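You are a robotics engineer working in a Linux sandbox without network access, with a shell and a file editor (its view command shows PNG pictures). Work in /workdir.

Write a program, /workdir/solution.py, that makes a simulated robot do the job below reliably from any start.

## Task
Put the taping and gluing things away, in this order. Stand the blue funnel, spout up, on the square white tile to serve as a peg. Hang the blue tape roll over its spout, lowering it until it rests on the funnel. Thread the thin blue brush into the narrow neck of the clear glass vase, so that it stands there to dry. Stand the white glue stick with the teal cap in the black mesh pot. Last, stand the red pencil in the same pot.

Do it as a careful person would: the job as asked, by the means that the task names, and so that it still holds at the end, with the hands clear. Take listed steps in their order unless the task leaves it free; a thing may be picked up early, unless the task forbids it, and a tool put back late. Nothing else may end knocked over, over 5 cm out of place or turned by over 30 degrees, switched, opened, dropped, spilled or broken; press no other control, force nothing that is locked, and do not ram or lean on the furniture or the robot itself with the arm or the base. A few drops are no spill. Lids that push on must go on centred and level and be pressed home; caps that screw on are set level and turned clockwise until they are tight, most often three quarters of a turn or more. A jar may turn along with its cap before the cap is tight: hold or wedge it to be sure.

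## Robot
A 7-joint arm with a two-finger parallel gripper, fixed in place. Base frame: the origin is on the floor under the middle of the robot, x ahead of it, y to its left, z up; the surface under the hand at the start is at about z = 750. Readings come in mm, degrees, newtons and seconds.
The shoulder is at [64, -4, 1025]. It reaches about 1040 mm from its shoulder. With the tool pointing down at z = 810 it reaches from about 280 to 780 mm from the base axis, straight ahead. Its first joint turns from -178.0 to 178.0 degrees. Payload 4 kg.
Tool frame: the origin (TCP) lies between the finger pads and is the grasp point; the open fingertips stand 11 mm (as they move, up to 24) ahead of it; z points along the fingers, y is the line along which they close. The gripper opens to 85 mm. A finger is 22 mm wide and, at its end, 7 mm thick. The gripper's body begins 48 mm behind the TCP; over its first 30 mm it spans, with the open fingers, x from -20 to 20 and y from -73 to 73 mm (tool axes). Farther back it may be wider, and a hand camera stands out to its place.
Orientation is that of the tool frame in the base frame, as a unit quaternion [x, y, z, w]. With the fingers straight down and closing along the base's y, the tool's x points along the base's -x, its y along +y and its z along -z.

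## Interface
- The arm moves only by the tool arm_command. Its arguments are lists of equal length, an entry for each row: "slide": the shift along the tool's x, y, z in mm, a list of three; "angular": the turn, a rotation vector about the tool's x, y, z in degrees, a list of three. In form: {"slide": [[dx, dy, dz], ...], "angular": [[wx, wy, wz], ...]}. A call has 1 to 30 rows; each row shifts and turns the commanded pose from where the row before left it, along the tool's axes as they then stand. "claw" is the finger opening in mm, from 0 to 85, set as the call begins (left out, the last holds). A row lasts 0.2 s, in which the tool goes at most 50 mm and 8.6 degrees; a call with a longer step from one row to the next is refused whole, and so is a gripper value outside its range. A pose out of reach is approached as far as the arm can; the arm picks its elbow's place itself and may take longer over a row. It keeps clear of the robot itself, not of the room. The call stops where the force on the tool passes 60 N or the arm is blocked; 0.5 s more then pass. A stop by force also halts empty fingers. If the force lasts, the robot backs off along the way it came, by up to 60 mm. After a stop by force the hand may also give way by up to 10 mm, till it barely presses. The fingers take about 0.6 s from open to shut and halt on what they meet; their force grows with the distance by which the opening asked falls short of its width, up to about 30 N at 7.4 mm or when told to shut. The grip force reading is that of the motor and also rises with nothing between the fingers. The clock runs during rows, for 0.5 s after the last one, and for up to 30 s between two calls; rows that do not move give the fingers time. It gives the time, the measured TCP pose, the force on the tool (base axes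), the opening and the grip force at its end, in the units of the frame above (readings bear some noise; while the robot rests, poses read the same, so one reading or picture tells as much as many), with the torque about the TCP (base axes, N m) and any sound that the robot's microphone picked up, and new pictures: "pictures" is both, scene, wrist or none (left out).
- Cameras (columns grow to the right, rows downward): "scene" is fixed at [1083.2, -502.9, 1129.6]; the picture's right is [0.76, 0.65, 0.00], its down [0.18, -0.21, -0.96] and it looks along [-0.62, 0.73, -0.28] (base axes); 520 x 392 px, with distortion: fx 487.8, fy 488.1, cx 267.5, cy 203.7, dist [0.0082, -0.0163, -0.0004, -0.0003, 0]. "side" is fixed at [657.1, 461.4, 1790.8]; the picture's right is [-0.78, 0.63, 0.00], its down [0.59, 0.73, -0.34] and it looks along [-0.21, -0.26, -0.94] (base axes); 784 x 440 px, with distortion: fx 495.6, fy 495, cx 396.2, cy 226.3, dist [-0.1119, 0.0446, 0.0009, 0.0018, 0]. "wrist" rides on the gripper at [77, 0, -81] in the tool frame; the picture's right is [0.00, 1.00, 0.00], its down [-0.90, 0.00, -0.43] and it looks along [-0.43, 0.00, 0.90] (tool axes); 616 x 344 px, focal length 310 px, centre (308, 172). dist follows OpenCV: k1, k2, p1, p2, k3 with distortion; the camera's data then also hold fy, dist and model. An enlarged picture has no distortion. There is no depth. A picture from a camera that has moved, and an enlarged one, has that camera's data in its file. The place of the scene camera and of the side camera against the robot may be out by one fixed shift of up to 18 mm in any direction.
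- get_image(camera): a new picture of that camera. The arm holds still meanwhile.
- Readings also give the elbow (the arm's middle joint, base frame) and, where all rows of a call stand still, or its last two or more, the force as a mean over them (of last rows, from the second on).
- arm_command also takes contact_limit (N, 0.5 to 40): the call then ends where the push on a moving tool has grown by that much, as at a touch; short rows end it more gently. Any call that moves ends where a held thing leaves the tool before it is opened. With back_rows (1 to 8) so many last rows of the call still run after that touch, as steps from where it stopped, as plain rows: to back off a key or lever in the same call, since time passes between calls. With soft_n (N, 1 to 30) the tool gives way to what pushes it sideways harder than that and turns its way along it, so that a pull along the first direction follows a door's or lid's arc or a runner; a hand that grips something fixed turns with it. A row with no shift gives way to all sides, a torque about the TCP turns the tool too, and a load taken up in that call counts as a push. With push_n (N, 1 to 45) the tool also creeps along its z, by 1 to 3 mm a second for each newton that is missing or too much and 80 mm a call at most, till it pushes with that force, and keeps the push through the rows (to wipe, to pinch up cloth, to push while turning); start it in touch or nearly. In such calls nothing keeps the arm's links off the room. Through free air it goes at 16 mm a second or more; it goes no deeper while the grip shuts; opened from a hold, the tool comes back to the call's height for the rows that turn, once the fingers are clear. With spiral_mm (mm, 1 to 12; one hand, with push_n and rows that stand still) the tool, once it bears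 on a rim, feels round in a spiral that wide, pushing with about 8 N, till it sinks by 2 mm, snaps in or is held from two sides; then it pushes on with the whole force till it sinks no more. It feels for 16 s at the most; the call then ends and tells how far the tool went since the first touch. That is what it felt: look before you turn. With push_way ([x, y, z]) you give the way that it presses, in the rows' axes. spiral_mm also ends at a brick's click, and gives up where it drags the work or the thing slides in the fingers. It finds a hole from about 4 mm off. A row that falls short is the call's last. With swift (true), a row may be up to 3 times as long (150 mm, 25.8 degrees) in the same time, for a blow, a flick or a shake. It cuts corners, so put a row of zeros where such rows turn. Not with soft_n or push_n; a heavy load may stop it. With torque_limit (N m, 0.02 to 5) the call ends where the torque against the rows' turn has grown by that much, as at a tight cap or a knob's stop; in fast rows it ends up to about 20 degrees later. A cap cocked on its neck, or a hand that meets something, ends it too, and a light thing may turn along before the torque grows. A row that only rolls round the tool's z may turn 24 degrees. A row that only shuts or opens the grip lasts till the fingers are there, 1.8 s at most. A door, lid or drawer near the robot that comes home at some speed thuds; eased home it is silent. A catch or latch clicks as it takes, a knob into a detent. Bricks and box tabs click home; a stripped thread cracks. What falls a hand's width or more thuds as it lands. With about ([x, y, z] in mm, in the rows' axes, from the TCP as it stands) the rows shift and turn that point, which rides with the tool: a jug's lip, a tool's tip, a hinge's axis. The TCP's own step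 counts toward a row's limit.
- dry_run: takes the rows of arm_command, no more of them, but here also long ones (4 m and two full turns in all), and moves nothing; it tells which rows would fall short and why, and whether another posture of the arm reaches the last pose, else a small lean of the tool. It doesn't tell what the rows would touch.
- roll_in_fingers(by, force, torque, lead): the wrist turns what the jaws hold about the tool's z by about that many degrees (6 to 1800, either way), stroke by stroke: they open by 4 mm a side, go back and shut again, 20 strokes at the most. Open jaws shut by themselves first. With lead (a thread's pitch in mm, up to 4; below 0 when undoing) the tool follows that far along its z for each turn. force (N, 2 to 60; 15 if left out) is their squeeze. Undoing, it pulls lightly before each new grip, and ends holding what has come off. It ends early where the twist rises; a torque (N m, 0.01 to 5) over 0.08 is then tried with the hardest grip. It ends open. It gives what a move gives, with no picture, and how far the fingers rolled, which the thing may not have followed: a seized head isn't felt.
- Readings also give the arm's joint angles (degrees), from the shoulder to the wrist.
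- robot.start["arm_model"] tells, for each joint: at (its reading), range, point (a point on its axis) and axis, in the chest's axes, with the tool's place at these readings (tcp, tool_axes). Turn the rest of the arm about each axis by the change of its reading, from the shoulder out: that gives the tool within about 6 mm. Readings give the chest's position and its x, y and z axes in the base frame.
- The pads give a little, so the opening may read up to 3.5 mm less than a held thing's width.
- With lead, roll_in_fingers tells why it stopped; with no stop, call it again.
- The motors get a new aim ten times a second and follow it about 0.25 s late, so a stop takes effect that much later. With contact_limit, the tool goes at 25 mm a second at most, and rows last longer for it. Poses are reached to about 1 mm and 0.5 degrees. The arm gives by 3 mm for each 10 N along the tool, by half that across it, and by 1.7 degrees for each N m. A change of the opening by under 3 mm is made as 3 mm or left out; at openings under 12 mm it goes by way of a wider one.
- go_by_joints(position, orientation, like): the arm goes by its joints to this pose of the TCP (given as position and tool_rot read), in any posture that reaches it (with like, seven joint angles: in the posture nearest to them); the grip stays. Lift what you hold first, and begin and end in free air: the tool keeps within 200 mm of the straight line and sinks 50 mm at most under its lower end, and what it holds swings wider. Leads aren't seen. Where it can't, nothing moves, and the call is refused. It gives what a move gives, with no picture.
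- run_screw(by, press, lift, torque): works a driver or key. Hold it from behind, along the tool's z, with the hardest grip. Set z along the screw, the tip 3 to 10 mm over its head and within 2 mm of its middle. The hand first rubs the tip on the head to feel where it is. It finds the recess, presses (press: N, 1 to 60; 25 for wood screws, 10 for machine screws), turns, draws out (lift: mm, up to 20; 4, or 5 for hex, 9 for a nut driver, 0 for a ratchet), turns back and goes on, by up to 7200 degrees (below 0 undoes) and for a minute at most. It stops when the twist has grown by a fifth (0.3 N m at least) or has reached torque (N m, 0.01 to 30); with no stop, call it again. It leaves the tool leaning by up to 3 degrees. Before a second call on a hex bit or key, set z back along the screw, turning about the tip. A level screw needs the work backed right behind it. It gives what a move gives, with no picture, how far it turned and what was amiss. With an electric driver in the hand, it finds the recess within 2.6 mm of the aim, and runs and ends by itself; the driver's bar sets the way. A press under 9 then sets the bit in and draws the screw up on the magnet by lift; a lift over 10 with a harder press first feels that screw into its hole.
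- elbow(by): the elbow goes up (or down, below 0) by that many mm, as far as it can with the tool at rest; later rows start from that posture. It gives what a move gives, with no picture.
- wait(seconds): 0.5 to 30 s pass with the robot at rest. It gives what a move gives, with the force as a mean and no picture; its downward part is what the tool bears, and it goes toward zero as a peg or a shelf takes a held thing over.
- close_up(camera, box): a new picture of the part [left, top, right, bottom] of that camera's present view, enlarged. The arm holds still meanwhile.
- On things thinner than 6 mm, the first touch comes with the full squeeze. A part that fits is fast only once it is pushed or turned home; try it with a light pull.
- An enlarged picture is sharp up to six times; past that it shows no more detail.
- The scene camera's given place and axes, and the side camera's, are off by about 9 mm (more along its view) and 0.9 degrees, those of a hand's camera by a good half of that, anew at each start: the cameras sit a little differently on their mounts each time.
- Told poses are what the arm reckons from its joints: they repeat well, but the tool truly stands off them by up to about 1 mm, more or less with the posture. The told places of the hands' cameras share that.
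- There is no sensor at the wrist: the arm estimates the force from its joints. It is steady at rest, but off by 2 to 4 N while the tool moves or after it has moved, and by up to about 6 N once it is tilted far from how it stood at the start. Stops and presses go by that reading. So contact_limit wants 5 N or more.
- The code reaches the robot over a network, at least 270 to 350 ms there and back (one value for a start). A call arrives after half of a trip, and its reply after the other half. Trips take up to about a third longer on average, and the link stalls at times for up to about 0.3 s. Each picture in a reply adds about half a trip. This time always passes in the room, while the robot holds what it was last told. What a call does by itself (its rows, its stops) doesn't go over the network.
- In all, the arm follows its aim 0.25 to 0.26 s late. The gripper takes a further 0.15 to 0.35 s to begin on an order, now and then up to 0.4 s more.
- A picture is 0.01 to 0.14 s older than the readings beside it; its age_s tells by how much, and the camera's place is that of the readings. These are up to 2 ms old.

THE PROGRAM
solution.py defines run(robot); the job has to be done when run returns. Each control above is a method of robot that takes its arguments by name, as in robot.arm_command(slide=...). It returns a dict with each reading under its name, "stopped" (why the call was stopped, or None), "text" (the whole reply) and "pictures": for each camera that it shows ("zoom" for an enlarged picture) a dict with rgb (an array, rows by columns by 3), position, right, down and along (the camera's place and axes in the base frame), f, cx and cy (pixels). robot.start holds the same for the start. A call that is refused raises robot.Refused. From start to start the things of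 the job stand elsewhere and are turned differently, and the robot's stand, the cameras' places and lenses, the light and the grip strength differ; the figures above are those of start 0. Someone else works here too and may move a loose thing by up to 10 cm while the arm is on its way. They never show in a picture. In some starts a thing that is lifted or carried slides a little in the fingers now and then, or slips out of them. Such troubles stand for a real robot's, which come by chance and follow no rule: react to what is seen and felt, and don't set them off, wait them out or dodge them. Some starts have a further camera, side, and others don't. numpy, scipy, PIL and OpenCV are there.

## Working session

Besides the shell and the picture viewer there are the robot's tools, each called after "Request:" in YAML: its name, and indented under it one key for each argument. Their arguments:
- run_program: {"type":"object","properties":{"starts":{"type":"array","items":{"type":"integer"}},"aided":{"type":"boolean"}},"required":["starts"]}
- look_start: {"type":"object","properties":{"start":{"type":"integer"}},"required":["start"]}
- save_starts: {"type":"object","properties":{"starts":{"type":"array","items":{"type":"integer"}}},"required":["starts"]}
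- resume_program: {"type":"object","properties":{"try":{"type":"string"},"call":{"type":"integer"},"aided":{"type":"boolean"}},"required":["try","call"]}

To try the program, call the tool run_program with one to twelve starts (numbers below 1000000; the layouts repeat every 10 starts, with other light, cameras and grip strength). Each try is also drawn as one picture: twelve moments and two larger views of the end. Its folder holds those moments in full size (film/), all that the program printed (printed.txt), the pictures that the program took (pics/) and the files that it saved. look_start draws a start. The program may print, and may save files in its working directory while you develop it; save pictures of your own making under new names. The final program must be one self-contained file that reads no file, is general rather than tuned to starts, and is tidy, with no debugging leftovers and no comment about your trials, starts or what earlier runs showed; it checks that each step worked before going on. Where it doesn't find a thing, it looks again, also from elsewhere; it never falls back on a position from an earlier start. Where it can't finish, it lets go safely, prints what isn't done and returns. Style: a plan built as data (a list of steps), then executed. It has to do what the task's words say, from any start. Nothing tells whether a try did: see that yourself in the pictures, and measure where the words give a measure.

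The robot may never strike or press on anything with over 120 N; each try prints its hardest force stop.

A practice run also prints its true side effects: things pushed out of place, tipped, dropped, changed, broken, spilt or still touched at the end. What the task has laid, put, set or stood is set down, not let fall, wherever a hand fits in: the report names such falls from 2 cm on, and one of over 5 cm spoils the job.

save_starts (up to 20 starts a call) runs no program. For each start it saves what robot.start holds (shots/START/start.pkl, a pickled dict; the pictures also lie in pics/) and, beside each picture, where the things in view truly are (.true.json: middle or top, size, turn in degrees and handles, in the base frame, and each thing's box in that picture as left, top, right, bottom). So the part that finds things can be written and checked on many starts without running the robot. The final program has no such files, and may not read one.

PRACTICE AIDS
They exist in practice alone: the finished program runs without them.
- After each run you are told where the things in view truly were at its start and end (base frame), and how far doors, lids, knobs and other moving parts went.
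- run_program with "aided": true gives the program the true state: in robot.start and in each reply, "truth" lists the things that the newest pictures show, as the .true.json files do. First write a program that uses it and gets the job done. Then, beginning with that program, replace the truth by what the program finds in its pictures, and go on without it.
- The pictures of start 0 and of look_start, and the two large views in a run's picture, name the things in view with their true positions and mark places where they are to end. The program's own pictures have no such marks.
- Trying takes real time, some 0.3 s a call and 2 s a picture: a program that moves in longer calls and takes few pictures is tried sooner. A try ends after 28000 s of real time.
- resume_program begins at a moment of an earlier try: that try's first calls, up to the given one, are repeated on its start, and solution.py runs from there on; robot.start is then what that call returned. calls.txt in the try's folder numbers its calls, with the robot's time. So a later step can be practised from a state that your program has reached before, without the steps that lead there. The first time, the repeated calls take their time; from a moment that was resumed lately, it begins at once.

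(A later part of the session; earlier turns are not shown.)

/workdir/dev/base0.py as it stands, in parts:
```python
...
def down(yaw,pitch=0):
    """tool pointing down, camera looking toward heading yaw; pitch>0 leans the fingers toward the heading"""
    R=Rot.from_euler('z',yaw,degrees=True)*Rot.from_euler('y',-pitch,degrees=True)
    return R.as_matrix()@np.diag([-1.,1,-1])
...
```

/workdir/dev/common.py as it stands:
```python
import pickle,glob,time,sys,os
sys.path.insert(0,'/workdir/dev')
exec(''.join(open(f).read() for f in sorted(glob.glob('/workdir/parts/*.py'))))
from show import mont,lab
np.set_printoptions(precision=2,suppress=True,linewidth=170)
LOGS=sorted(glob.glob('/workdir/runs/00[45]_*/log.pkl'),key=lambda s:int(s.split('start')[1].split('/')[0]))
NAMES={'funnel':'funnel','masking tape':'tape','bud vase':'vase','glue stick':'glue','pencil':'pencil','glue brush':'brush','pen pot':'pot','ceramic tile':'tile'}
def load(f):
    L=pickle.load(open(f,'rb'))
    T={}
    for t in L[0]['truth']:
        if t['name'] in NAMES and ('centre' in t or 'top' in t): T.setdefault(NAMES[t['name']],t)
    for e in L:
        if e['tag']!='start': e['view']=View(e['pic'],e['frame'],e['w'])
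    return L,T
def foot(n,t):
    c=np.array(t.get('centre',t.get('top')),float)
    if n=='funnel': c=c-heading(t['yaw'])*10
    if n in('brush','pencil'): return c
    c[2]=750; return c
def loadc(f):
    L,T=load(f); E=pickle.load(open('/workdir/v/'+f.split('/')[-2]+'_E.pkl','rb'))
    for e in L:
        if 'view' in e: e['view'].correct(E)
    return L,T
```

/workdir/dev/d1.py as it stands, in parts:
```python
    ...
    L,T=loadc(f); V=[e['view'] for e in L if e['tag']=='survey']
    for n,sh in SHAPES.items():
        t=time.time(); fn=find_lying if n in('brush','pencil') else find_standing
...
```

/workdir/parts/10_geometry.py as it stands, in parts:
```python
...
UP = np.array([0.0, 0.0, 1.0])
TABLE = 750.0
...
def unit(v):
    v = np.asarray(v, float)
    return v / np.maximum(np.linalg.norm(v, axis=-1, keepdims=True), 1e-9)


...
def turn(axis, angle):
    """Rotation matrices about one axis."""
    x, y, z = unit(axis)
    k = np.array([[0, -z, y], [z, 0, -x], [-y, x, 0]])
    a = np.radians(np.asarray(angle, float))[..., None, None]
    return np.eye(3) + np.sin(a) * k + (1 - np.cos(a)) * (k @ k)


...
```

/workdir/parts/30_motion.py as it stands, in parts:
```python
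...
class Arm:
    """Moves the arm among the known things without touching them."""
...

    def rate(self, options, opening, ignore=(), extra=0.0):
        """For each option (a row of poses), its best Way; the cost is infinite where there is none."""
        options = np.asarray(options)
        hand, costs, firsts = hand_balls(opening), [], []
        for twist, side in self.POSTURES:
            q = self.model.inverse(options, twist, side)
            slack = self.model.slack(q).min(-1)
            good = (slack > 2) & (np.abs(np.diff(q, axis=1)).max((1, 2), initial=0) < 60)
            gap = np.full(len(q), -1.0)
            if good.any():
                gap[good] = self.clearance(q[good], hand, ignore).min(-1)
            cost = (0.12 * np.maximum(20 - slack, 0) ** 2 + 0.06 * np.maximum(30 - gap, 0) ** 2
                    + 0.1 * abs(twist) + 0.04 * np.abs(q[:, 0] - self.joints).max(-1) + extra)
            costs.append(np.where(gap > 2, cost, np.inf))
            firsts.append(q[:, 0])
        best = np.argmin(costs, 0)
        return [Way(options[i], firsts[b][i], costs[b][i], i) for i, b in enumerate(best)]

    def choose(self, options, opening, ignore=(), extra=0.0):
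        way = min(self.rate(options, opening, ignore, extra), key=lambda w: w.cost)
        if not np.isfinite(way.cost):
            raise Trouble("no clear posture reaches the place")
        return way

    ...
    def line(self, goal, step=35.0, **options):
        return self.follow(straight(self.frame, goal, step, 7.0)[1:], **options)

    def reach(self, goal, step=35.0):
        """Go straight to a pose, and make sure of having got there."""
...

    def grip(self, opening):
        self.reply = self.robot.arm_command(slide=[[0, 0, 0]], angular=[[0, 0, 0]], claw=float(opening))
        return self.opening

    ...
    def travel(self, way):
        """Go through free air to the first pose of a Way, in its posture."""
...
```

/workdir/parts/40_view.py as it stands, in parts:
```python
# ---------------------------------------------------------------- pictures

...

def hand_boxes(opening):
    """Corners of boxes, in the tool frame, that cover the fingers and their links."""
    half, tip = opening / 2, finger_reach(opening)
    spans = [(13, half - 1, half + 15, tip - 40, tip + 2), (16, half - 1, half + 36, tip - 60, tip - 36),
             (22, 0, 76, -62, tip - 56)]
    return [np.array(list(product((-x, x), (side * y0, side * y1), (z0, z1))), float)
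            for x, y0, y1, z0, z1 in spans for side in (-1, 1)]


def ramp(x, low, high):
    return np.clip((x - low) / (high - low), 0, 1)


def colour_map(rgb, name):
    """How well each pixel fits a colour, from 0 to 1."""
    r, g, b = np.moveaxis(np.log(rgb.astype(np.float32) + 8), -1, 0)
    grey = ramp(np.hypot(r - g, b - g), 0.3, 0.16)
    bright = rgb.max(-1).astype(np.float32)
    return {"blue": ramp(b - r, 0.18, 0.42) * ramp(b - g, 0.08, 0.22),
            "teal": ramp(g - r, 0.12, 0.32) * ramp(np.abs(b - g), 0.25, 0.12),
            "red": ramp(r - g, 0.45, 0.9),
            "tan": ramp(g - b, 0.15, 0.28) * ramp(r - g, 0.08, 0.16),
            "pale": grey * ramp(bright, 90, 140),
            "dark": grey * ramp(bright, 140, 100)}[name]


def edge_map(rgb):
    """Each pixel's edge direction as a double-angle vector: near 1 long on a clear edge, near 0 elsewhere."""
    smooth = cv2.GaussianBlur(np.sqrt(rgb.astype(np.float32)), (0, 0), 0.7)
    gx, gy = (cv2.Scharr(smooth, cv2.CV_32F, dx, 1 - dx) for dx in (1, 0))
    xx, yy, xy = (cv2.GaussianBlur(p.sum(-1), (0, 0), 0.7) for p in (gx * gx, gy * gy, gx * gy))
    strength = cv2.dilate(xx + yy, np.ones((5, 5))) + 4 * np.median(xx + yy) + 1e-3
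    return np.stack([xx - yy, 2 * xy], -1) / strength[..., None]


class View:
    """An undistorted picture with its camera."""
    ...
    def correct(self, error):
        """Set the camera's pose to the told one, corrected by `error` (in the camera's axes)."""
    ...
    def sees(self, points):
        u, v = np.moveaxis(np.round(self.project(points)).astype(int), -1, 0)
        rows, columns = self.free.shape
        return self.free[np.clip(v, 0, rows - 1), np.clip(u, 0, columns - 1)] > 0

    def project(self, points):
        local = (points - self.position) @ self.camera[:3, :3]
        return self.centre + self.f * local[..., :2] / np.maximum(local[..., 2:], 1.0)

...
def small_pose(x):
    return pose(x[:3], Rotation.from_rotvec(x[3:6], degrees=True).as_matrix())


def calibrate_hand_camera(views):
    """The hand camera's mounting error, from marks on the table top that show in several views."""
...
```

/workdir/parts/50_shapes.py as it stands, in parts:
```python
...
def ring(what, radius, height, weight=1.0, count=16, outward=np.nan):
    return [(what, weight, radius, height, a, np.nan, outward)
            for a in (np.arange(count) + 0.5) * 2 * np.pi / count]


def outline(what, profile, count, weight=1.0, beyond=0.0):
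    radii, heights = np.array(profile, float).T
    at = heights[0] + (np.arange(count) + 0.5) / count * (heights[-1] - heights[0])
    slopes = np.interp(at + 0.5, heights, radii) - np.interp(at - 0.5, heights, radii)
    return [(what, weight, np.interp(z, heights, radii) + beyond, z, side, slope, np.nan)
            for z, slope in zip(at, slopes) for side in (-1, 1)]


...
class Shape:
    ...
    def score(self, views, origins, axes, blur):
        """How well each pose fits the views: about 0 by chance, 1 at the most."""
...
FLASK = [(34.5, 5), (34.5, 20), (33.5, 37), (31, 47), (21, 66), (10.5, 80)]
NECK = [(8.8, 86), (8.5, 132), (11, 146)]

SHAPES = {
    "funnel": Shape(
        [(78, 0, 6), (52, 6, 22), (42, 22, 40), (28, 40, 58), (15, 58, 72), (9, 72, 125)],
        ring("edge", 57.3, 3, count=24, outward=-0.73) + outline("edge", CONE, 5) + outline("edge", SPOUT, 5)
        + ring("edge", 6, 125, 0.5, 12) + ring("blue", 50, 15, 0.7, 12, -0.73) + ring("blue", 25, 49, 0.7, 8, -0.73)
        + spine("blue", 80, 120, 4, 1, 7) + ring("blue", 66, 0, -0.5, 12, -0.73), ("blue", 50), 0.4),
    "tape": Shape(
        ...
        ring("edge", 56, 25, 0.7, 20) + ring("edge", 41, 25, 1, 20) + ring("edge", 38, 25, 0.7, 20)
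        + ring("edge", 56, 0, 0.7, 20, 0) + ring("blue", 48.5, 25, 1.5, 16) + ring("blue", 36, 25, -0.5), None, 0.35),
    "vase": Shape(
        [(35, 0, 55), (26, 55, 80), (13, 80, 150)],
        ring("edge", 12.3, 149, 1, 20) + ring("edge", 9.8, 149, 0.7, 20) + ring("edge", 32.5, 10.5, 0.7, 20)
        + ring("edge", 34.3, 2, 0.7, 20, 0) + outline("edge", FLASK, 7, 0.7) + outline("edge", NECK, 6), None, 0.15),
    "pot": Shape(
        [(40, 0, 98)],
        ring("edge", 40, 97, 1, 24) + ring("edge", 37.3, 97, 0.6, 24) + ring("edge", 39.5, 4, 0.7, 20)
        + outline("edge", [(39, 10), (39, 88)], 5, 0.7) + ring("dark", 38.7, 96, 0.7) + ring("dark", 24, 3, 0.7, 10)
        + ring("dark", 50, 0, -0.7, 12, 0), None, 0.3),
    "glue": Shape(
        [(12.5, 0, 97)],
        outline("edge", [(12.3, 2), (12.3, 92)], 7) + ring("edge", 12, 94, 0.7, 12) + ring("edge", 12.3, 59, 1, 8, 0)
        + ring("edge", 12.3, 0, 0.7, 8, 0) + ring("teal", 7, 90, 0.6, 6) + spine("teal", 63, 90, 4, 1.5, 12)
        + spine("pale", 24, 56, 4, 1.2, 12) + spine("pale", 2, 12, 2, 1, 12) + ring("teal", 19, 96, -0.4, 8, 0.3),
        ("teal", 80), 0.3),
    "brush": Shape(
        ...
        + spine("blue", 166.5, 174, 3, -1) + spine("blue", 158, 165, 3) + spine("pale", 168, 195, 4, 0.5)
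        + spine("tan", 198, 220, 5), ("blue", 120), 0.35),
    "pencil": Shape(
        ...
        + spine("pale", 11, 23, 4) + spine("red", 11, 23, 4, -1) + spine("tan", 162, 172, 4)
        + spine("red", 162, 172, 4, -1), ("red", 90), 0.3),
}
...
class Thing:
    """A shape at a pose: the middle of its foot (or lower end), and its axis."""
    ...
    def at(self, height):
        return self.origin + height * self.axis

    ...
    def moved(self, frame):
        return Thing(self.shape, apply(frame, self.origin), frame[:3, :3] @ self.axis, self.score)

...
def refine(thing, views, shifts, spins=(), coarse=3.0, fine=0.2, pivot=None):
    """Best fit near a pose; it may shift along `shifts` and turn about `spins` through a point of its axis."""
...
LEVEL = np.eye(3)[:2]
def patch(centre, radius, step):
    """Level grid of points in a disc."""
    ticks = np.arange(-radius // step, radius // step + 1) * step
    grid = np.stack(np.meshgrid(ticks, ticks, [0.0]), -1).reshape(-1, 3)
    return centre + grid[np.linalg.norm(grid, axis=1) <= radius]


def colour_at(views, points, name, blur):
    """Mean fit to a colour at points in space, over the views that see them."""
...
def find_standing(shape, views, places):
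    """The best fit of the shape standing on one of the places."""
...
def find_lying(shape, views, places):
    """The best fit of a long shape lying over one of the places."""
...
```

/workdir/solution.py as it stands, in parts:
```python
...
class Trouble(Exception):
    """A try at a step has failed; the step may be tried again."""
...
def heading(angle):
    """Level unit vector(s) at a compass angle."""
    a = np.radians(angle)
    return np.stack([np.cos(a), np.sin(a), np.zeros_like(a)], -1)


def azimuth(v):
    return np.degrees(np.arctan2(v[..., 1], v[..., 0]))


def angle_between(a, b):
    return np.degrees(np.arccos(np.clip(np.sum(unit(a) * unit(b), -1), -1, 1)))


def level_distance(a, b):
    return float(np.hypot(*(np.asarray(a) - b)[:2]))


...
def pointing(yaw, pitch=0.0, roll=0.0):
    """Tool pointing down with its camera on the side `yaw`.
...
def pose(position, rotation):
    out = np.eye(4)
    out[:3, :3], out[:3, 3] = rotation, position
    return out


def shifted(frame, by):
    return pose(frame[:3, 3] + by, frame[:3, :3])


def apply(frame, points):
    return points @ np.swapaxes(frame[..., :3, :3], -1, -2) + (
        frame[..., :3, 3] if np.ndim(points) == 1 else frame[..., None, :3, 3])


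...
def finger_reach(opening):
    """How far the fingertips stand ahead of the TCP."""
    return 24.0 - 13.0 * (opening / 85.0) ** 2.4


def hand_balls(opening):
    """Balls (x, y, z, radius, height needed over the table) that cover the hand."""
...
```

```bash
cd /workdir && python3 - <<'EOF'
s=open('parts/40_view.py').read()
s=s.replace('''    strength = cv2.dilate(xx + yy, np.ones((5, 5))) + 4 * np.median(xx + yy) + 1e-3
''','''    energy = xx + yy
    strength = np.sqrt(energy * cv2.dilate(energy, np.ones((5, 5)))) + 2 * np.median(energy) + 1e-3
''')
s=s.replace('''            "dark": grey''','''            "white": grey * ramp(bright, 150, 190),
            "dark": grey''')
open('parts/40_view.py','w').write(s)
s=open('parts/50_shapes.py').read()
a=s.index('    "vase": Shape('); b=s.index('    "glue": Shape(')
s=s[:a]+'''    "vase": Shape(
        [(35, 0, 55), (26, 55, 80), (13, 80, 150)],
        ring("edge", 12.2, 149.5, 1.2, 20) + ring("edge", 9.4, 149.5, 1.1, 20) + ring("edge", 6, 140, 1.4, 12)
        + ring("edge", 32.3, 41, 0.8, 20) + ring("edge", 32.5, 10.5, 0.25, 16) + ring("edge", 34.3, 2, 0.6, 20, 0)
        + outline("edge", FLASK, 7, 0.5) + outline("edge", NECK, 6, 1.3) + outline("edge", BORE, 6, 1.3)
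        + ring("dark", 11, 149, 1.5, 12) + ring("edge", 41, 10, -0.4), None, 0.25),
    "pot": Shape(
        [(40, 0, 98)],
        ring("edge", 40, 96, 1, 24) + ring("edge", 37.5, 98, 0.7, 24) + ring("edge", 40, 7, 0.8, 20)
        + outline("edge", [(39, 10), (39, 88)], 5, 0.7) + ring("dark", 38.7, 96, 0.7) + ring("dark", 24, 3, 0.7, 10)
        + ring("dark", 50, 0, -0.7, 12, 0), None, 0.33),
'''+s[b:]
s=s.replace('''NECK = [(8.8, 86), (8.5, 132), (11, 146)]
''','''NECK = [(8.8, 86), (8.5, 132), (11, 146)]
BORE = [(6.3, 86), (6, 132), (8.5, 146)]
''')
s=s.replace('''ring("edge", 57.3, 3, count=24, outward=-0.73)''','''ring("edge", 57.5, 5, 1, 24, -0.73)''')
s=s.replace('''ring("edge", 6, 125, 0.5, 12) + ring("blue", 50''','''ring("edge", 3.8, 125, 1, 12) + ring("blue", 50''')
s=s.replace('''ring("edge", 12, 94, 0.7, 12) + ring("edge", 12.3, 59, 1, 8, 0)''','''ring("edge", 12.4, 94, 1, 12) + ring("edge", 12.5, 59, 1, 8, 0)''')
s+='''def find_inside(shape, views, holder, floor, foot_radius, mouth_radius):
    """The best fit of a long shape standing on the floor of a holder and leaning in its mouth."""
    feet = patch(holder.at(floor), foot_radius, 4.0)
    mouths = patch(holder.at(holder.shape.length), mouth_radius, 2.5)
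    origins = np.repeat(feet, len(mouths), 0)
    axes = unit(np.tile(mouths, (len(feet), 1)) - origins)
    best = int(np.argmax(shape.score(views, origins, axes, 2.0)))
    return refine(Thing(shape, origins[best], axes[best]), views, np.eye(3), LEVEL, 2.0, 0.5)


@dataclass
class Tile:
    centre: np.ndarray
    yaw: float
    score: float
    HALF, THICKNESS = 100.0, 8.0

    def margin(self, points):
        """How far inside the tile's rim the points lie."""
        local = (points - self.centre) @ turn(UP, self.yaw)
        return self.HALF - np.abs(local[..., :2]).max(-1)


def find_tile(views, centre, radius):
    """The best fit of a white square: white just inside its rim, not white just outside."""
    ticks = np.arange(-radius - 160, radius + 160, 3.0)
    grid = np.stack(np.meshgrid(ticks, ticks, [0.0]), -1)[:, :, 0] + [*centre[:2], TABLE + Tile.THICKNESS]
    white = colour_at(views, grid.reshape(-1, 3), "white", 1).reshape(grid.shape[:2]).astype(np.float32)
    around = np.stack(np.meshgrid(*[np.arange(-53, 54) * 3.0] * 2, [0.0]), -1)[:, :, 0]
    tiles = []
    for yaw in range(0, 90, 3):
        margin = Tile(np.zeros(3), yaw, 0).margin(around)
        inner, outer = (margin > 0) & (margin < 20), (margin < 0) & (margin > -12)
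        fit = cv2.filter2D(white, -1, (inner / inner.sum() - outer / outer.sum()).astype(np.float32),
                           borderType=cv2.BORDER_CONSTANT)
        tiles.append(Tile(grid[np.unravel_index(np.argmax(fit), fit.shape)], yaw, float(fit.max())))
    return max(tiles, key=lambda t: t.score)


'''
open('parts/50_shapes.py','w').write(s)
s=open('dev/d1.py').read()
s=s.replace("    for n,sh in SHAPES.items():","    t=time.time(); tl=find_tile(V,np.array([450,250,0]),600); print('tile',tl.centre-foot('tile',T['tile']),tl.yaw,'%.2f %.1fs'%(tl.score,time.time()-t))\n    for n,sh in SHAPES.items():")
open('dev/d1.py','w').write(s)
EOF
cat > dev/sum.py <<'EOF'
import sys,re,numpy as np
R={}
for l in sys.stdin:
    if l.startswith('tile'): print(l.strip()); continue
    n=l.split()[0]; a,b=l.split('|'); f=lambda s:[float(x) for x in re.findall(r'-?\d+\.\d+',s)]
    a=f(a)[:-1];b=f(b); R.setdefault(n,[]).append((np.hypot(*a[:2]),a[-2],a[-1],np.hypot(*b[:2]),b[-2],b[-1]))
for n,r in R.items():
    r=np.array(r); print('%-7s survey maxerr %.1f min %.2f next %.2f | close maxerr %.1f min %.2f next %.2f'%(n,r[:,0].max(),r[:,1].min(),r[:,2].max(),r[:,3].max(),r[:,4].min(),r[:,5].max()))
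EOF
export OMP_NUM_THREADS=1 OPENBLAS_NUM_THREADS=1; timeout 560 python3 dev/d1.py 0 2 > v/o0.txt & timeout 560 python3 dev/d1.py 1 2 > v/o1.txt; wait; cat v/o0.txt v/o1.txt | python3 dev/sum.py
```

```text
tile [1. 0. 8.] 45 0.82 0.6s
tile [-2. -1.  8.] 45 0.75 0.9s
tile [1. 2. 8.] 45 0.79 1.1s
tile [ 0. -2.  8.] 45 0.76 0.9s
tile [1. 1. 8.] 45 0.82 0.7s
tile [1. 0. 8.] 45 0.82 0.7s
tile [0. 1. 8.] 45 0.74 0.7s
tile [1. 2. 8.] 45 0.78 0.7s
tile [-1.  1.  8.] 45 0.81 0.7s
tile [ 1. -1.  8.] 45 0.79 0.6s
tile [1. 2. 8.] 45 0.79 1.1s
tile [-2.  1.  8.] 45 0.79 0.6s
tile [-1.  1.  8.] 45 0.80 0.7s
funnel  survey maxerr 1.6 min 0.67 next 0.46 | close maxerr 1.6 min 0.60 next 0.66
tape    survey maxerr 2.3 min 0.69 next 0.30 | close maxerr 1.8 min 0.72 next 0.72
vase    survey maxerr 2.2 min 0.31 next 0.22 | close maxerr 1.7 min 0.43 next 0.17
pot     survey maxerr 1.6 min 0.58 next 0.32 | close maxerr 1.8 min 0.54 next 0.28
glue    survey maxerr 1.6 min 0.60 next 0.30 | close maxerr 1.8 min 0.47 next 0.31
brush   survey maxerr 4.5 min 0.70 next 0.32 | close maxerr 2.4 min 0.69 next 0.65
pencil  survey maxerr 3.1 min 0.65 next 0.43 | close maxerr 3.7 min 0.63 next 0.45
```

```bash
cd /workdir && cat > parts/60_eyes.py <<'EOF'
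# ---------------------------------------------------------------- looking

RODS = ("brush", "pencil")
# Survey views: bearing from the shoulder, distance, the camera's side against that bearing, pitch.
SURVEY = [(60, 620, -115, 10), (65, 560, 0, 25), (25, 560, 0, 25), (-15, 560, 0, 25),
          (-10, 620, 115, 10), (25, 620, 115, 10)]
WIDER_SURVEY = [(45, 760, 0, 38), (5, 760, 0, 38), (-45, 600, 0, 25), (0, 420, 0, 15), (50, 420, 0, 15),
                (95, 600, 0, 25)]


class Eyes:
    """Finds the things with the hand camera and keeps their places up to date."""

    def __init__(self, robot, arm, things):
        self.robot, self.arm, self.things = robot, arm, things
        self.hand_error, self.scene_error, self.tile = np.eye(4), np.eye(4), None
        self.scene = View(robot.start["pictures"]["scene"])
        self.lens = np.linalg.inv(arm.frame) @ View(robot.start["pictures"]["wrist"]).told
        self.base = np.array([*arm.model.shoulder[:2], TABLE])

    def snap(self):
        view = View(self.robot.get_image(camera="wrist")["pictures"]["wrist"], self.arm.frame, self.arm.opening)
        view.correct(self.hand_error)
        return view

    def scene_snap(self, points, border):
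        """An enlarged picture from the scene camera that holds the points, with a border in mm."""
        pixels = self.scene.project(points)
        pad = border * self.scene.f / np.linalg.norm(points[0] - self.scene.position)
        size = np.array(self.scene.free.shape[::-1])
        low = np.clip(pixels.min(0) - pad, 0, size - 40)
        high = np.clip(pixels.max(0) + pad, low + 40, size)
        reply = self.robot.close_up(camera="scene", box=[int(x) for x in (*low, *high)])
        view = View(reply["pictures"]["zoom"])
        view.correct(self.scene_error)
        return view

    def aim(self, point, distance, rotation, toward=(0, 0)):
        """Tool pose that has the point at that distance from the camera, in the picture's direction `toward`."""
        return pose(point - rotation @ apply(self.lens, distance * unit([*toward, 1])), rotation)

    def sweep(self, stations):
        views = []
        for bearing, distance, side, pitch in stations:
            frame = self.aim(self.base + distance * heading(bearing), 430, pointing(bearing + side, pitch))
            try:
                self.arm.travel(self.arm.choose([[frame]], self.arm.opening))
            except Trouble:
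                continue
            views.append(self.snap())
        return views

    def look_at(self, point, distance=260.0, slant=15.0):
        """A view of a point from about `slant` degrees off the vertical."""
        toward = (0, -0.1) if self.arm.opening > 60 else (0.35, -0.2)
        frames = np.array([self.aim(point, distance, pointing(*angles), toward) for angles in
                           product(range(0, 360, 20), (-10, 5, 20, 35, 50, 65), (-20, 0, 20))])
        slants = angle_between(apply(frames, self.lens[:3, 3]) - point, UP)
        self.arm.travel(self.arm.choose(frames[:, None], self.arm.opening, extra=0.04 * (slants - slant) ** 2))
        return self.snap()

    def ground(self, places):
        """The places, set on the table or on the tile."""
        places = np.array(places, float)
        places[..., 2] = TABLE + (Tile.THICKNESS * (self.tile.margin(places) > -5) if self.tile else 0)
        return places

    def search(self, name, views, places):
        """The best fit of a thing on the places, or None if it isn't a good one."""
        shape, places = SHAPES[name], self.ground(places)
        fits = [] if name in RODS else [find_standing(shape, views, places)]
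        if name in RODS or (name == "glue" and fits[0].score < shape.enough + 0.15):
            fits.append(find_lying(shape, views, places))
        best = max(fits, key=lambda t: t.score)
        return best if best.score > shape.enough else None

    def work_area(self):
        places = patch(self.base, 920, 3.0)
        bearing = azimuth(places - self.base)
        return places[(np.linalg.norm(places - self.base, axis=1) > 200) & (bearing > -70) & (bearing < 120)]

    def survey(self):
        """Calibrate both cameras and note where everything is."""
        views = self.sweep(SURVEY)
        self.hand_error = calibrate_hand_camera(views)
        for view in views:
            view.correct(self.hand_error)
        for stations in ([], WIDER_SURVEY):
            views += self.sweep(stations)
            tile = find_tile(views, self.base + [350, 200, 0], 650)
            self.tile = tile if tile.score > Tile.ENOUGH else None
            for name in SHAPES.keys() - self.things.keys():
                thing = self.search(name, views, self.work_area())
                if thing:
                    self.things[name] = thing
            if self.tile and len(self.things) == len(SHAPES):
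                break
        self.calibrate_scene()

    def seen_shift(self, thing, view, reach):
        """The thing as a view shows it, if it may be shifted across the line of sight."""
        sight = unit(thing.middle - view.position)
        across = np.array([unit(np.cross(sight, UP)), np.cross(sight, unit(np.cross(sight, UP)))])
        origins = thing.origin + patch(np.zeros(3), reach, 1.5)[:, :2] @ across
        best = origins[np.argmax(thing.shape.score([view], origins, thing.axis, 1.0))]
        return refine(Thing(thing.shape, best, thing.axis), [view], across, coarse=0.8)

    def calibrate_scene(self):
        """Correct the scene camera's pose by the things that the hand camera has located."""
        points, rays = [], []
        for thing in self.things.values():
            if self.scene.sees(thing.middle):
                view = self.scene_snap(np.array([thing.origin, thing.at(thing.shape.length)]),
                                       thing.shape.radius + 50)
                seen = self.seen_shift(thing, view, 55)
                if seen.score > 0.8 * thing.shape.enough:
                    points.append(thing.middle)
                    rays.append(unit(view.rays(view.project(seen.middle))))

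        def misses(x):
            local = apply(np.linalg.inv(self.scene.told @ small_pose(x)), np.reshape(points, (-1, 3)))
            return np.append(np.cross(local, np.reshape(rays, (-1, 3))), x / [20, 20, 20, 1, 1, 1])

        x = np.zeros(6)
        for scale in (20.0, 5.0, 1.5):
            x = least_squares(misses, x, loss="cauchy", f_scale=scale).x
        self.scene_error = small_pose(x)
        self.scene.correct(self.scene_error)

    def spot(self, name, view):
        """Update a thing's place from a view of where it last was; None if it isn't thereabouts."""
        thing = self.search(name, [view], patch(self.things[name].middle, 150, 3.0))
        if thing:
            self.things[name] = thing
        return thing

    def locate(self, name):
        """Look closely at a thing, and search for it if it isn't where it last was."""
        for stations in (None, None, SURVEY, WIDER_SURVEY):
            if stations:
                thing = self.search(name, self.sweep(stations), self.work_area())
                if not thing:
                    continue
                self.things[name] = thing
            for distance, slant in ((270, 15), (380, 25)) if name in self.things else ():
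                last = self.things[name].middle
                thing = self.spot(name, self.look_at(last, distance, slant))
                if thing and distance < 300 and np.linalg.norm(thing.middle - last) < 40:
                    return thing
                if thing:
                    break
            else:
                continue
            thing = self.spot(name, self.look_at(thing.middle))
            if thing:
                return thing
        raise Trouble(f"the {name} can't be found")

    def locate_tile(self, view=None):
        """Look at the tile, and search for it if it isn't where it last was."""
        if self.tile:
            tile = find_tile([view or self.look_at(self.tile.centre, 400, 5)], self.tile.centre, 130)
        if not self.tile or tile.score < Tile.ENOUGH:
            tile = find_tile(self.sweep(SURVEY + WIDER_SURVEY), self.base + [350, 200, 0], 650)
        if tile.score < Tile.ENOUGH:
            raise Trouble("the tile can't be found")
        self.tile = tile
        return tile


EOF
sed -i 's/    HALF, THICKNESS = 100.0, 8.0/    HALF, THICKNESS, ENOUGH = 100.0, 8.0, 0.55/' parts/50_shapes.py
python3 - <<'EOF'
import re
s=open('parts/50_shapes.py').read()
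for old,new in (('("blue", 50), 0.4)','("blue", 50), 0.45)'),('None, 0.35),\n    "vase"','None, 0.42),\n    "vase"'),('None, 0.33)','None, 0.38)'),('("teal", 80), 0.3)','("teal", 80), 0.36)'),('("blue", 120), 0.35)','("blue", 120), 0.48)'),('("red", 90), 0.3)','("red", 90), 0.48)')):
    assert old in s,old
    s=s.replace(old,new)
open('parts/50_shapes.py','w').write(s)
s=open('parts/40_view.py').read()
a=s.index('LENS = '); b=s.index('def hand_boxes')
s=s[:a]+s[b:]
open('parts/40_view.py','w').write(s)
s=open('parts/30_motion.py').read()
s=s.replace('''    def rate(self, options, opening, ignore=(), extra=0.0):
        """For each option (a row of poses), its best Way; the cost is infinite where there is none."""
''','''    def in_the_way(self, q, hand, eye, points):
        """Whether the arm hides the points (one for each posture) from a camera."""
        centres, radii, _ = self.model.balls(q, hand)
        sight = (points - eye)[:, None]
        share = np.clip(np.sum((centres - eye) * sight, -1) / np.sum(sight ** 2, -1), 0, 1)
        return (np.linalg.norm(eye + share[..., None] * sight - centres, axis=-1) < radii + 15).any(-1)

    def rate(self, options, opening, ignore=(), extra=0.0, shown=None):
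        """For each option (a row of poses), its best Way; the cost is infinite where there is none.

        `shown` is a camera's place and points of the tool frame that it should see at the first pose.
        """
''')
s=s.replace('''            costs.append(np.where(gap > 2''','''            for point in shown[1] if shown else ():
                cost = cost + 40 * self.in_the_way(q[:, 0], hand, shown[0], apply(options[:, 0], point))
            costs.append(np.where(gap > 2''')
s=s.replace('''    def choose(self, options, opening, ignore=(), extra=0.0):
        way = min(self.rate(options, opening, ignore, extra), key=lambda w: w.cost)''','''    def choose(self, options, opening, ignore=(), extra=0.0, shown=None):
        way = min(self.rate(options, opening, ignore, extra, shown), key=lambda w: w.cost)''')
s=s.replace('''    def grip(self, opening):''','''    def lower(self, goal, slow=12.0, limit=6.0):
        """Go straight toward a pose, its last part slowly, until a touch; returns the way that is left."""
        def left():
            return float(np.linalg.norm(goal[:3, 3] - self.frame[:3, 3]))

        stopped = None
        if left() > slow + 3:
            near = shifted(goal, slow * unit(self.frame[:3, 3] - goal[:3, 3]))
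            stopped = self.line(near, 5.0, contact_limit=limit + 2)
        if not stopped:
            stopped = self.line(goal, 1.2, contact_limit=limit)
        return left()

    def grip(self, opening):''')
open('parts/30_motion.py','w').write(s)
EOF
cat > parts/70_job.py <<'EOF'
# ---------------------------------------------------------------- grasps
# Each function lists ways to take a thing as (kind, tool pose, cost). Grasps of one
# kind hold the thing alike, so they leave the same choices for setting it down.

def top_grasps(thing, height):
    """From above, with the TCP on an upright thing's axis."""
    return [(pitch, pose(thing.at(height), pointing(yaw, pitch)), 0.25 * abs(pitch))
            for pitch in (-15, 0, 12, 24, 34) for yaw in range(0, 360, 15)]


def wall_grasps(thing):
    """By the top of a ring's wall, the hand leaning along the wall so that a peg can pass beside it."""
    grasps = []
    for side, yaw in product((-90, 90), range(0, 360, 12)):
        rotation = pointing(yaw, 40)
        corner = thing.at(thing.shape.length - 9.5) + 46.5 * heading(yaw + side)
        grasps.append((side, pose(corner - rotation @ [-11, 0, finger_reach(18)], rotation), 0))
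    return grasps


def lying_grasps(thing, bare):
    """Across a lying thing, fingertips on the ground, leaving its first `bare` mm free."""
    radius, grasps = thing.shape.radius, []
    tips = np.array(list(product((-11, 11), (-radius - 7, radius + 7), [finger_reach(2 * radius)])))
    for side, lean, roll in product((0, 180), (-12, -6, 0, 8, 18, 30), (0, -5, 5, -9, 9, -13, 13)):
        rotation = pointing(azimuth(thing.axis) + side, lean if side else -lean, roll)
        corners = tips @ rotation.T
        height = thing.origin[2] - radius - corners[:, 2].min()
        position = thing.at(bare - (corners @ thing.axis).min())
        across = np.cross(UP, thing.axis)
        position = position + across * (height - thing.origin[2]) * (rotation[:, 2] @ across) / rotation[2, 2]
        cost = 0.3 * abs(lean) + 0.18 * roll ** 2 + 12 * bool(side)
        grasps.append(((side, lean), pose([*position[:2], height], rotation), cost))
    return grasps


@dataclass
class Handling:
    """How a thing is taken, and where in its holder it goes."""
    grasps: object
    opening: float
    width: tuple
    hover: float


HANDLING = {
    "funnel": Handling(lambda t: top_grasps(t, 104), 48, (8, 22), 70),
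    "tape": Handling(wall_grasps, 42, (13, 25), 70),
    "brush": Handling(lambda t: lying_grasps(t, 146), 26, (3, 12), 80),
    "glue": Handling(lambda t: top_grasps(t, 101), 52, (19, 29), 65),
    "pencil": Handling(lambda t: lying_grasps(t, 128), 26, (3, 11), 80),
}


def load_balls(held):
    """Balls that cover a held thing, in the form of hand_balls."""
    balls = []
    across = unit(np.cross(held.axis, [0, 1, 0]))
    for radius, low, high in held.shape.solid:
        for height in np.linspace(low, high, int((high - low) / 15) + 2):
            if radius < 20:
                balls.append((*held.at(height), radius, radius))
            else:
                balls += [(*(held.at(height) + (radius - 8) * turn(held.axis, a) @ across), 10, 10)
                          for a in range(0, 360, 30)]
    return np.array(balls)


def stood_up(held, foot, rotation):
    """The tool pose nearest to `rotation` that has the held thing upright with its foot at a point."""
    righting = Rotation.align_vectors(UP, rotation @ held.axis)[0].as_matrix()
    return pose(foot - righting @ rotation @ held.origin, righting @ rotation)


def upright_ways(held, feet):
    """For each heading of the hand, the poses that take the upright thing's foot through the points."""
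    rotation = stood_up(held, feet[0], np.eye(3))[:3, :3]
    return np.array([[pose(foot - r @ held.origin, r) for foot in feet]
                     for r in turn(UP, np.arange(0, 360, 10)) @ rotation])


# ---------------------------------------------------------------- the job

class Job:
    VASE_FLOOR, POT_FLOOR, TAPE_SEAT = 10.5, 3.0, 31.0

    def __init__(self, robot):
        self.things = {}
        self.arm = Arm(robot, self.things)
        self.eyes = Eyes(robot, self.arm, self.things)
        self.name = self.held = self.taken = None

    # ---- taking and letting go

    def plan_grasp(self, name, feet, holder):
        """The best way down to a thing, among the grasps with which it can then go through `feet`."""
        thing, handling = self.things[name], HANDLING[name]
        kinds, frames, costs = zip(*handling.grasps(thing))
        onward = {}
        for kind, frame in zip(kinds, frames):
            if kind not in onward:
                ways = upright_ways(thing.moved(np.linalg.inv(frame)), feet)
                onward[kind] = min(w.cost for w in self.arm.rate(ways, handling.width[1], (name, holder)))
        options = [[shifted(frame, share * handling.hover * UP) for share in (1, 0.5, 0)] for frame in frames]
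        return self.arm.choose(options, handling.opening, (name,), np.add(costs, [onward[k] for k in kinds]))

    def approach(self, name, feet, holder):
        """Bring the open hand over a thing, following it if it is moved; returns the grasp."""
        arm, eyes = self.arm, self.eyes
        eyes.locate(name)
        for _ in range(5):
            planned = self.things[name]
            way = self.plan_grasp(name, feet, holder)
            arm.travel(way)
            arm.grip(HANDLING[name].opening)
            seen = eyes.spot(name, eyes.snap())
            if not seen:
                eyes.locate(name)
            elif np.linalg.norm(seen.middle - planned.middle) < 8 and angle_between(seen.axis, planned.axis) < 4:
                return HANDLING[name].grasps(seen)[way.index][1]
        raise Trouble(f"the {name} doesn't stay in one place")

    def pick(self, name, feet, holder):
        arm, handling = self.arm, HANDLING[name]
        grasp = self.approach(name, feet, holder)
        thing = self.things[name]
        arm.reach(shifted(grasp, 0.6 * handling.hover * UP))
        if thing.upright:
            if arm.lower(grasp, slow=0) > 3:
                raise Trouble(f"the fingers met something over the {name}")
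        else:
            if arm.lower(shifted(grasp, -3 * UP), slow=9) > 9:
                raise Trouble(f"the fingers met something beside the {name}")
            arm.line(shifted(arm.frame, 0.8 * UP))
        width = arm.grip(0)
        if not handling.width[0] < width < handling.width[1]:
            raise Trouble(f"the fingers missed the {name}")
        self.name, self.taken = name, arm.frame
        self.held = self.things.pop(name).moved(np.linalg.inv(arm.frame))
        if name != "tape":
            self.held.origin[1], self.held.axis = 0, unit(self.held.axis * [1, 0, 1])
        arm.load = load_balls(self.held)
        arm.reach(shifted(arm.frame, 40 * UP), 15)
        self.check_hold()

    def check_hold(self):
        if self.arm.opening < HANDLING[self.name].width[0]:
            raise Trouble(f"the {self.name} slipped out")

    def forget_load(self):
        self.things[self.name] = self.held.moved(self.arm.frame)
        self.name, self.held, self.arm.load = None, None, np.zeros((0, 5))

    def release(self, gap, *retreats):
        """Open the fingers by `gap`, then draw the hand off along the shifts."""
        self.arm.grip(self.arm.opening + gap)
        self.forget_load()
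        for shift in retreats:
            self.arm.line(shifted(self.arm.frame, shift), 12)

    # ---- carrying

    def held_points(self):
        return [self.held.at(share * self.held.shape.length) for share in (0, 0.4)]

    def side_on(self, ways):
        """For each way, the angle between the scene camera's sight and the line along which the fingers close."""
        sight = (ways[:, 0, :3, 3] - self.eyes.scene.position) * [1, 1, 0]
        return 90 - np.abs(90 - angle_between(sight, ways[:, 0, :3, 1]))

    def carry(self, feet, holder, watched=False):
        """Bring the held thing upright to the first of the points, in a posture that reaches them all."""
        ways = upright_ways(self.held, feet)
        extra = 0.012 * np.maximum(self.side_on(ways) - 20, 0) ** 2 if watched else 0
        shown = (self.eyes.scene.position, self.held_points()) if watched else None
        self.arm.travel(self.arm.choose(ways, self.arm.opening + 10, (holder,), extra, shown))
        self.check_hold()

    def steer(self, foot):
        """Put the held thing upright with its foot at a nearby point."""
        self.arm.reach(stood_up(self.held, foot, self.arm.frame[:3, :3]), 15)

    def set_down(self, foot, early, slow=14.0):
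        """Lower the held thing until it bears; it may do so up to `early` mm above the point."""
        left = self.arm.lower(stood_up(self.held, foot - 4 * UP, self.arm.frame[:3, :3]), slow)
        self.check_hold()
        if left > early + 4:
            raise Trouble(f"the {self.name} met something on its way down")

    def measure_hold(self, views):
        """Update how the thing sits in the fingers: between the pads it can slide and swivel."""
        frame = self.arm.frame
        thing, normal = self.held.moved(frame), frame[:3, 1]
        grip = (apply(frame, np.array([0, 0, 16.0])) - thing.origin) @ thing.axis
        grid = np.array(list(product(np.arange(-24, 25, 4), np.arange(-9, 10, 3), np.arange(-25, 26, 1))), float)
        axes = turn(normal, grid[:, 2]) @ thing.axis
        origins = thing.at(grip) + (grid[:, :1] - grip) * axes + grid[:, 1:2] * np.cross(normal, thing.axis)
        best = np.argmax(thing.shape.score(views, origins, axes, 1.8) - np.linalg.norm(grid, axis=1) / 500)
        seen = refine(Thing(thing.shape, origins[best], axes[best]), views, frame[:3, [0, 2]].T, [normal], 2.0)
        if seen.score < 0.7 * thing.shape.enough:
            return False
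        self.held = seen.moved(np.linalg.inv(frame))
        self.arm.load = load_balls(self.held)
        return True

    def scene_of_load(self, below=0.0):
        thing = self.held.moved(self.arm.frame)
        return self.eyes.scene_snap(np.array([thing.at(-below), thing.at(thing.shape.length)]), 25)

    def inspect(self, feet, holder):
        """Carry the held thing to where the scene camera sees it from the side, near its goal, and measure it."""
        scene = self.eyes.scene
        depth = (feet[0] - scene.position) @ scene.camera[:3, 2]
        inward = unit((scene.position + depth * scene.camera[:3, 2] - feet[0]) * [1, 1, 0])
        for shift in (0, 90, 180, 270):
            foot = feet[0] + shift * inward
            foot[2] = max(foot[2], TABLE + 185) if shift else foot[2]
            reaches = foot + np.array([[0, 0, -30], [0, 0, 130], [35, 35, 0], [-35, -35, 0], [35, -35, 0], [-35, 35, 0]])
            if not scene.sees(reaches).all() or any(t.distance(foot) < 20 for t in self.things.values()):
                continue
            try:
                self.carry([foot] if shift else feet, holder, watched=True)
            except Trouble:
                self.check_hold()
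                continue
            if self.measure_hold([self.scene_of_load(), self.eyes.snap()]):
                return
        if not self.measure_hold([self.eyes.snap()]):
            raise Trouble(f"the {self.name} can't be seen in the hand")

    # ---- the steps

    def stand_funnel(self):
        seat = self.eyes.locate_tile().centre
        feet = [seat + 35 * UP, seat]
        self.pick("funnel", feet, None)
        self.carry(feet, None)
        self.measure_hold([self.eyes.snap()])
        self.steer(seat + 25 * UP)
        self.set_down(seat, early=15)
        self.release(30, 60 * UP)

    def funnel_on_tile(self):
        self.arm.grip(85)
        funnel = self.eyes.locate("funnel")
        return self.eyes.locate_tile().margin(funnel.origin) > 62

    def hang_tape(self):
        def feet():
            return [self.things["funnel"].at(h) for h in (150, 90, self.TAPE_SEAT)]

        self.eyes.locate("funnel")
        self.pick("tape", feet(), "funnel")
        self.carry(feet(), "funnel")
        self.measure_hold([self.eyes.snap()])
        self.steer(feet()[0])
        self.set_down(feet()[-1], early=12)
        self.release(7, 25 * UP, -70 * self.arm.frame[:3, 2])

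    def tape_on_funnel(self):
        self.arm.grip(85)
        seat = self.things["funnel"].at(self.TAPE_SEAT)
        view = self.eyes.look_at(seat, 280, 20)
        tape = refine(find_standing(SHAPES["tape"], [view], patch(seat, 30, 3.0)), [view], np.eye(3), LEVEL)
        if tape.score < tape.shape.enough or level_distance(tape.origin, seat) > 15:
            return False
        self.things["tape"] = tape
        return True

    def thread_brush(self):
        def feet():
            return [self.things["vase"].at(h) for h in (185, 100, self.VASE_FLOOR)]

        self.eyes.locate("vase")
        self.pick("brush", feet(), "vase")
        self.inspect(feet(), "vase")
        self.carry(feet(), "vase", watched=True)
        vase = self.things["vase"]
        self.steer(vase.at(162))
        view = self.scene_of_load(below=80)
        seen = self.eyes.seen_shift(vase, view, 8)
        view.correct(np.linalg.inv(view.told) @ shifted(view.camera, vase.origin - seen.origin))
        self.measure_hold([view, self.eyes.snap()])
        self.steer(vase.at(158))
        self.set_down(feet()[-1], early=10)
        self.release(18, -50 * self.arm.frame[:3, 2])

    def brush_in_vase(self):
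        return self.stands_in("brush", "vase", self.VASE_FLOOR, 16, 5)

    def stands_in(self, name, holder, floor, foot_radius, mouth_radius):
        self.arm.grip(85)
        view = self.eyes.look_at(self.things[holder].at(110), 330, 40)
        seen = self.eyes.spot(holder, view) or self.things[holder]
        thing = find_inside(SHAPES[name], [view], seen, floor, foot_radius, mouth_radius)
        self.things[name] = thing
        return True

    def stand_glue(self):
        def feet():
            return [self.things["pot"].at(h) + offset for h in (125, 60, self.POT_FLOOR)]

        offset = 12 * heading(azimuth(self.eyes.locate("pot").origin - self.eyes.base))
        self.pick("glue", feet(), "pot")
        self.inspect(feet(), "pot")
        self.carry(feet(), "pot")
        self.steer(feet()[0] - 15 * UP)
        self.set_down(feet()[-1], early=15)
        self.release(9, 45 * UP)

    def glue_in_pot(self):
        return self.stands_in("glue", "pot", self.POT_FLOOR, 26, 26)

    def stand_pencil(self):
        def feet():
            return [self.things["pot"].at(h) + offset for h in (135, 60, self.POT_FLOOR)]

        pot = self.eyes.locate("pot")
        offset = 19 * unit((pot.origin - self.things["glue"].middle) * [1, 1, 0])
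        self.pick("pencil", feet(), "pot")
        self.inspect(feet(), "pot")
        self.carry(feet(), "pot")
        self.steer(feet()[0] - 20 * UP)
        self.set_down(feet()[-1], early=15)
        self.release(18, -50 * self.arm.frame[:3, 2])

    def pencil_in_pot(self):
        return self.stands_in("pencil", "pot", self.POT_FLOOR, 34, 34)


PLAN = [("stand the funnel on the tile", Job.stand_funnel, Job.funnel_on_tile),
        ("hang the tape over the funnel", Job.hang_tape, Job.tape_on_funnel),
        ("thread the brush into the vase", Job.thread_brush, Job.brush_in_vase),
        ("stand the glue stick in the pot", Job.stand_glue, Job.glue_in_pot),
        ("stand the pencil in the pot", Job.stand_pencil, Job.pencil_in_pot)]


def run(robot):
    job = Job(robot)
    job.eyes.survey()
    for words, do, check in PLAN:
        try:
            do(job)
            print(words, check(job))
        except Trouble as trouble:
            print(words, "failed:", trouble)
            return
EOF
cat > dev/wrap.py <<'EOF'


# ---- development wrapper
import pickle as _pk, os as _os, traceback as _tb, time as _time
np.set_printoptions(precision=1,suppress=True,linewidth=200)
_LOG=[]; _TXT=open('dbg.txt','w'); _S={'t':0,'n':0,'truth':{}, 'tag':''}
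_NAMES={'funnel':'funnel','masking tape':'tape','bud vase':'vase','glue stick':'glue','pencil':'pencil','glue brush':'brush','pen pot':'pot'}
def dbg(*a): print('[%d %.0fs]'%(_S['n'],_S['t']),*a,file=_TXT,flush=True)
def _fmt(t):
    if isinstance(t,Thing): return 'o%s ax(%.0f,tilt %.1f) s%.2f'%(t.origin,azimuth(t.axis),angle_between(t.axis,UP),t.score)
    if isinstance(t,np.ndarray) and t.shape==(4,4): return 'F%s z%s'%(t[:3,3],np.round(t[:3,2]*100))
    if isinstance(t,Way): return 'Way#%d %s q%s c%.0f'%(t.index,_fmt(t.frames[0]),np.round(t.joints),t.cost)
    if isinstance(t,(str,float,int,bool,np.bool_,Tile,type(None))) or (isinstance(t,np.ndarray) and t.size<4): return '%.1f'%t if isinstance(t,float) else str(t)
    return '.'
class _Robot:
    def __init__(s,r): s.r=r; s.start=r.start; s.Refused=r.Refused; s.note(r.start,'start')
    def note(s,rep,k):
        _S['t']=rep.get('t',_S['t'])
        for t in rep.get('truth') or []:
            n=_NAMES.get(t['name'])
            if n: _S['truth'][n]=t
        if rep.get('stopped'): dbg('   STOP',k,rep['stopped'][:170],rep.get('position'),rep.get('contact_force'),rep.get('width'))
        for l in rep.get('text','').split('\n'):
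            if k!='start' and (l.startswith('out of reach') or 'sound' in l or 'heard' in l): dbg('   NOTE',l[:200])
        for c,p in (rep.get('pictures') or {}).items():
            a=_S.get('arm')
            _LOG.append(dict(tag='%d %s'%(_S['n'],_S['tag']),cam=c,pic=p,frame=a.frame if a else None,w=a.opening if a else 85,truth=rep.get('truth')))
    def __getattr__(s,k):
        def call(**kw):
            _S['n']+=1
            try: rep=getattr(s.r,k)(**kw)
            except s.r.Refused as e: dbg('   REFUSED',k,str(e)[:200]); raise
            s.note(rep,k); return rep
        return call
def _trace(cls,name,after=None,top=False):
    f=getattr(cls,name)
    def g(self,*a,**k):
        if top: _S['tag']=name; dbg('==',name)
        try: r=f(self,*a,**k)
        except Trouble as e: dbg(name,'TROUBLE',e); raise
        dbg(name,' '.join(_fmt(x) for x in a if _fmt(x)!='.'),'->',_fmt(r),after(self,a,r) if after else ''); return r
    setattr(cls,name,g)
def _true(n):
    t=_S['truth'].get(n); return 'TRUE %s yaw %s tilt %s'%(t['centre'],t['yaw'],t['tilt']) if t else ''
def _held(j,a,r):
    if not j.held: return ''
    w=j.held.moved(j.arm.frame); return 'held o%s ax%s s%.2f mid%s tilt %.1f w%.1f %s pic%d'%(j.held.origin,j.held.axis*100,j.held.score,w.middle,angle_between(w.axis,UP),j.arm.opening,_true(j.name),len(_LOG)-1)
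_trace(Eyes,'search',lambda s,a,r:'%s %s pic%d'%(r.middle if r else '',_true(a[0]),len(_LOG)-1))
_trace(Eyes,'seen_shift',lambda s,a,r:'shift %s pic%d'%(r.origin-a[0].origin,len(_LOG)-1))
_trace(Eyes,'locate_tile'); _trace(Job,'plan_grasp'); _trace(Job,'pick',_held); _trace(Job,'measure_hold',_held)
_trace(Job,'carry',lambda s,a,r:'%s q%s'%(_fmt(s.arm.frame),np.round(s.arm.joints)))
_trace(Arm,'lower',lambda s,a,r:'force %s'%s.reply['contact_force']); _trace(Arm,'grip')
_trace(Eyes,'calibrate_scene',lambda s,a,r:'%s hand %s'%(s.scene_error[:3,3],s.hand_error[:3,3]))
for _n in _EXTRA if '_EXTRA' in globals() else (): _trace(Job,_n)
def _top(f):
    def g(j,*a):
        _S['tag']=f.__name__; dbg('==',f.__name__); r=f(j,*a)
        if r is not None: dbg('  result',r,'pic%d'%(len(_LOG)-1))
        return r
    return g
_fi=find_inside
def find_inside(*a,**k):
    r=_fi(*a,**k); dbg('find_inside',_fmt(r),r.middle); return r
if isinstance(PLAN[0],tuple): PLAN=[(p[0],_top(p[1]),_top(p[2])) for p in PLAN]
else:
    for _p in PLAN: _p.do,_p.check=_top(_p.do),_top(_p.check)
_ai=Arm.__init__
def _init(s,*a): _ai(s,*a); _S['arm']=s
Arm.__init__=_init
_ei=Eyes.__init__
def _einit(s,*a): _ei(s,*a); _S['eyes']=s
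Eyes.__init__=_einit
_run=run
def run(robot):
    t=_time.time()
    try: _run(_Robot(robot))
    finally:
        e=_S.get('eyes')
        _LOG[0]['errors']=(e.hand_error,e.scene_error) if e else None
        _pk.dump(_LOG,open('log.pkl','wb')); dbg('real %.0f s cpu %.0f'%(_time.time()-t,_time.process_time()))
EOF
cat > build.sh <<'EOF'
#!/bin/bash
# build.sh [dev]: solution.py from parts/, with the logging wrapper if asked
cd /workdir; cat parts/*.py > solution.py; [ "$1" = dev ] && cat dev/wrap.py >> solution.py; python3 -c "import ast;ast.parse(open('/workdir/solution.py').read())"
EOF
chmod +x build.sh; ./build.sh dev
```

```text
(no output)
```

Request:
run_program:
  starts: [0]
  aided: true

```text
start 0: the program ran to its end; ended at 347 s after 173 calls; force stops 0; side effects: none; picture: runs/006_start0/film.png
truly, at the start (base frame, mm): funnel middle [381.0, 562.0, 812.0], turned -136.0 degrees; ceramic tile top [283.0, 396.0, 758.0], turned -45.0 degrees; masking tape middle [385.0, 191.0, 762.0], turned 20.0 degrees; glue brush middle [786.0, 9.0, 755.0], turned -105.0 degrees; bud vase middle [589.0, 200.0, 825.0], turned 64.0 degrees; glue stick middle [444.0, 103.0, 798.0], turned -77.0 degrees; pen pot middle [749.0, -190.0, 799.0], turned 47.0 degrees; pencil middle [590.0, 34.0, 754.0], turned 6.0 degrees; ceramic tile middle [283.0, 396.0, 754.0], turned -45.0 degrees
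truly, at the end (base frame, mm): funnel middle [273.0, 407.0, 820.0], turned 180.0 degrees; ceramic tile top [283.0, 396.0, 758.0], turned -45.0 degrees; masking tape middle [282.0, 405.0, 804.0], turned 36.0 degrees; glue brush middle [588.0, 200.0, 875.0], turned 59.0 degrees; bud vase middle [589.0, 200.0, 825.0], turned 64.0 degrees; glue stick middle [762.0, -195.0, 803.0], turned -142.0 degrees; pen pot middle [753.0, -191.0, 799.0], turned 45.0 degrees; pencil middle [593.0, 31.0, 754.0], turned 7.0 degrees; petal tray middle [919.0, -283.0, 759.0], turned -45.0 degrees; long lighter middle [1035.0, -93.0, 760.0], turned -45.0 degrees; lighter trigger middle [1051.0, -97.0, 760.0], slid to -0.0 (shut 0.0, open 8.0)
truly, parts that move: lighter trigger slides from 0 (shut) to 8 (open) mm: -0 at the start, -0 to -0 on the way, -0 at the end
stand the funnel on the tile True
hang the tape over the funnel True
thread the brush into the vase True
stand the glue stick in the pot True
stand the pencil in the pot failed: the pencil slipped out
```

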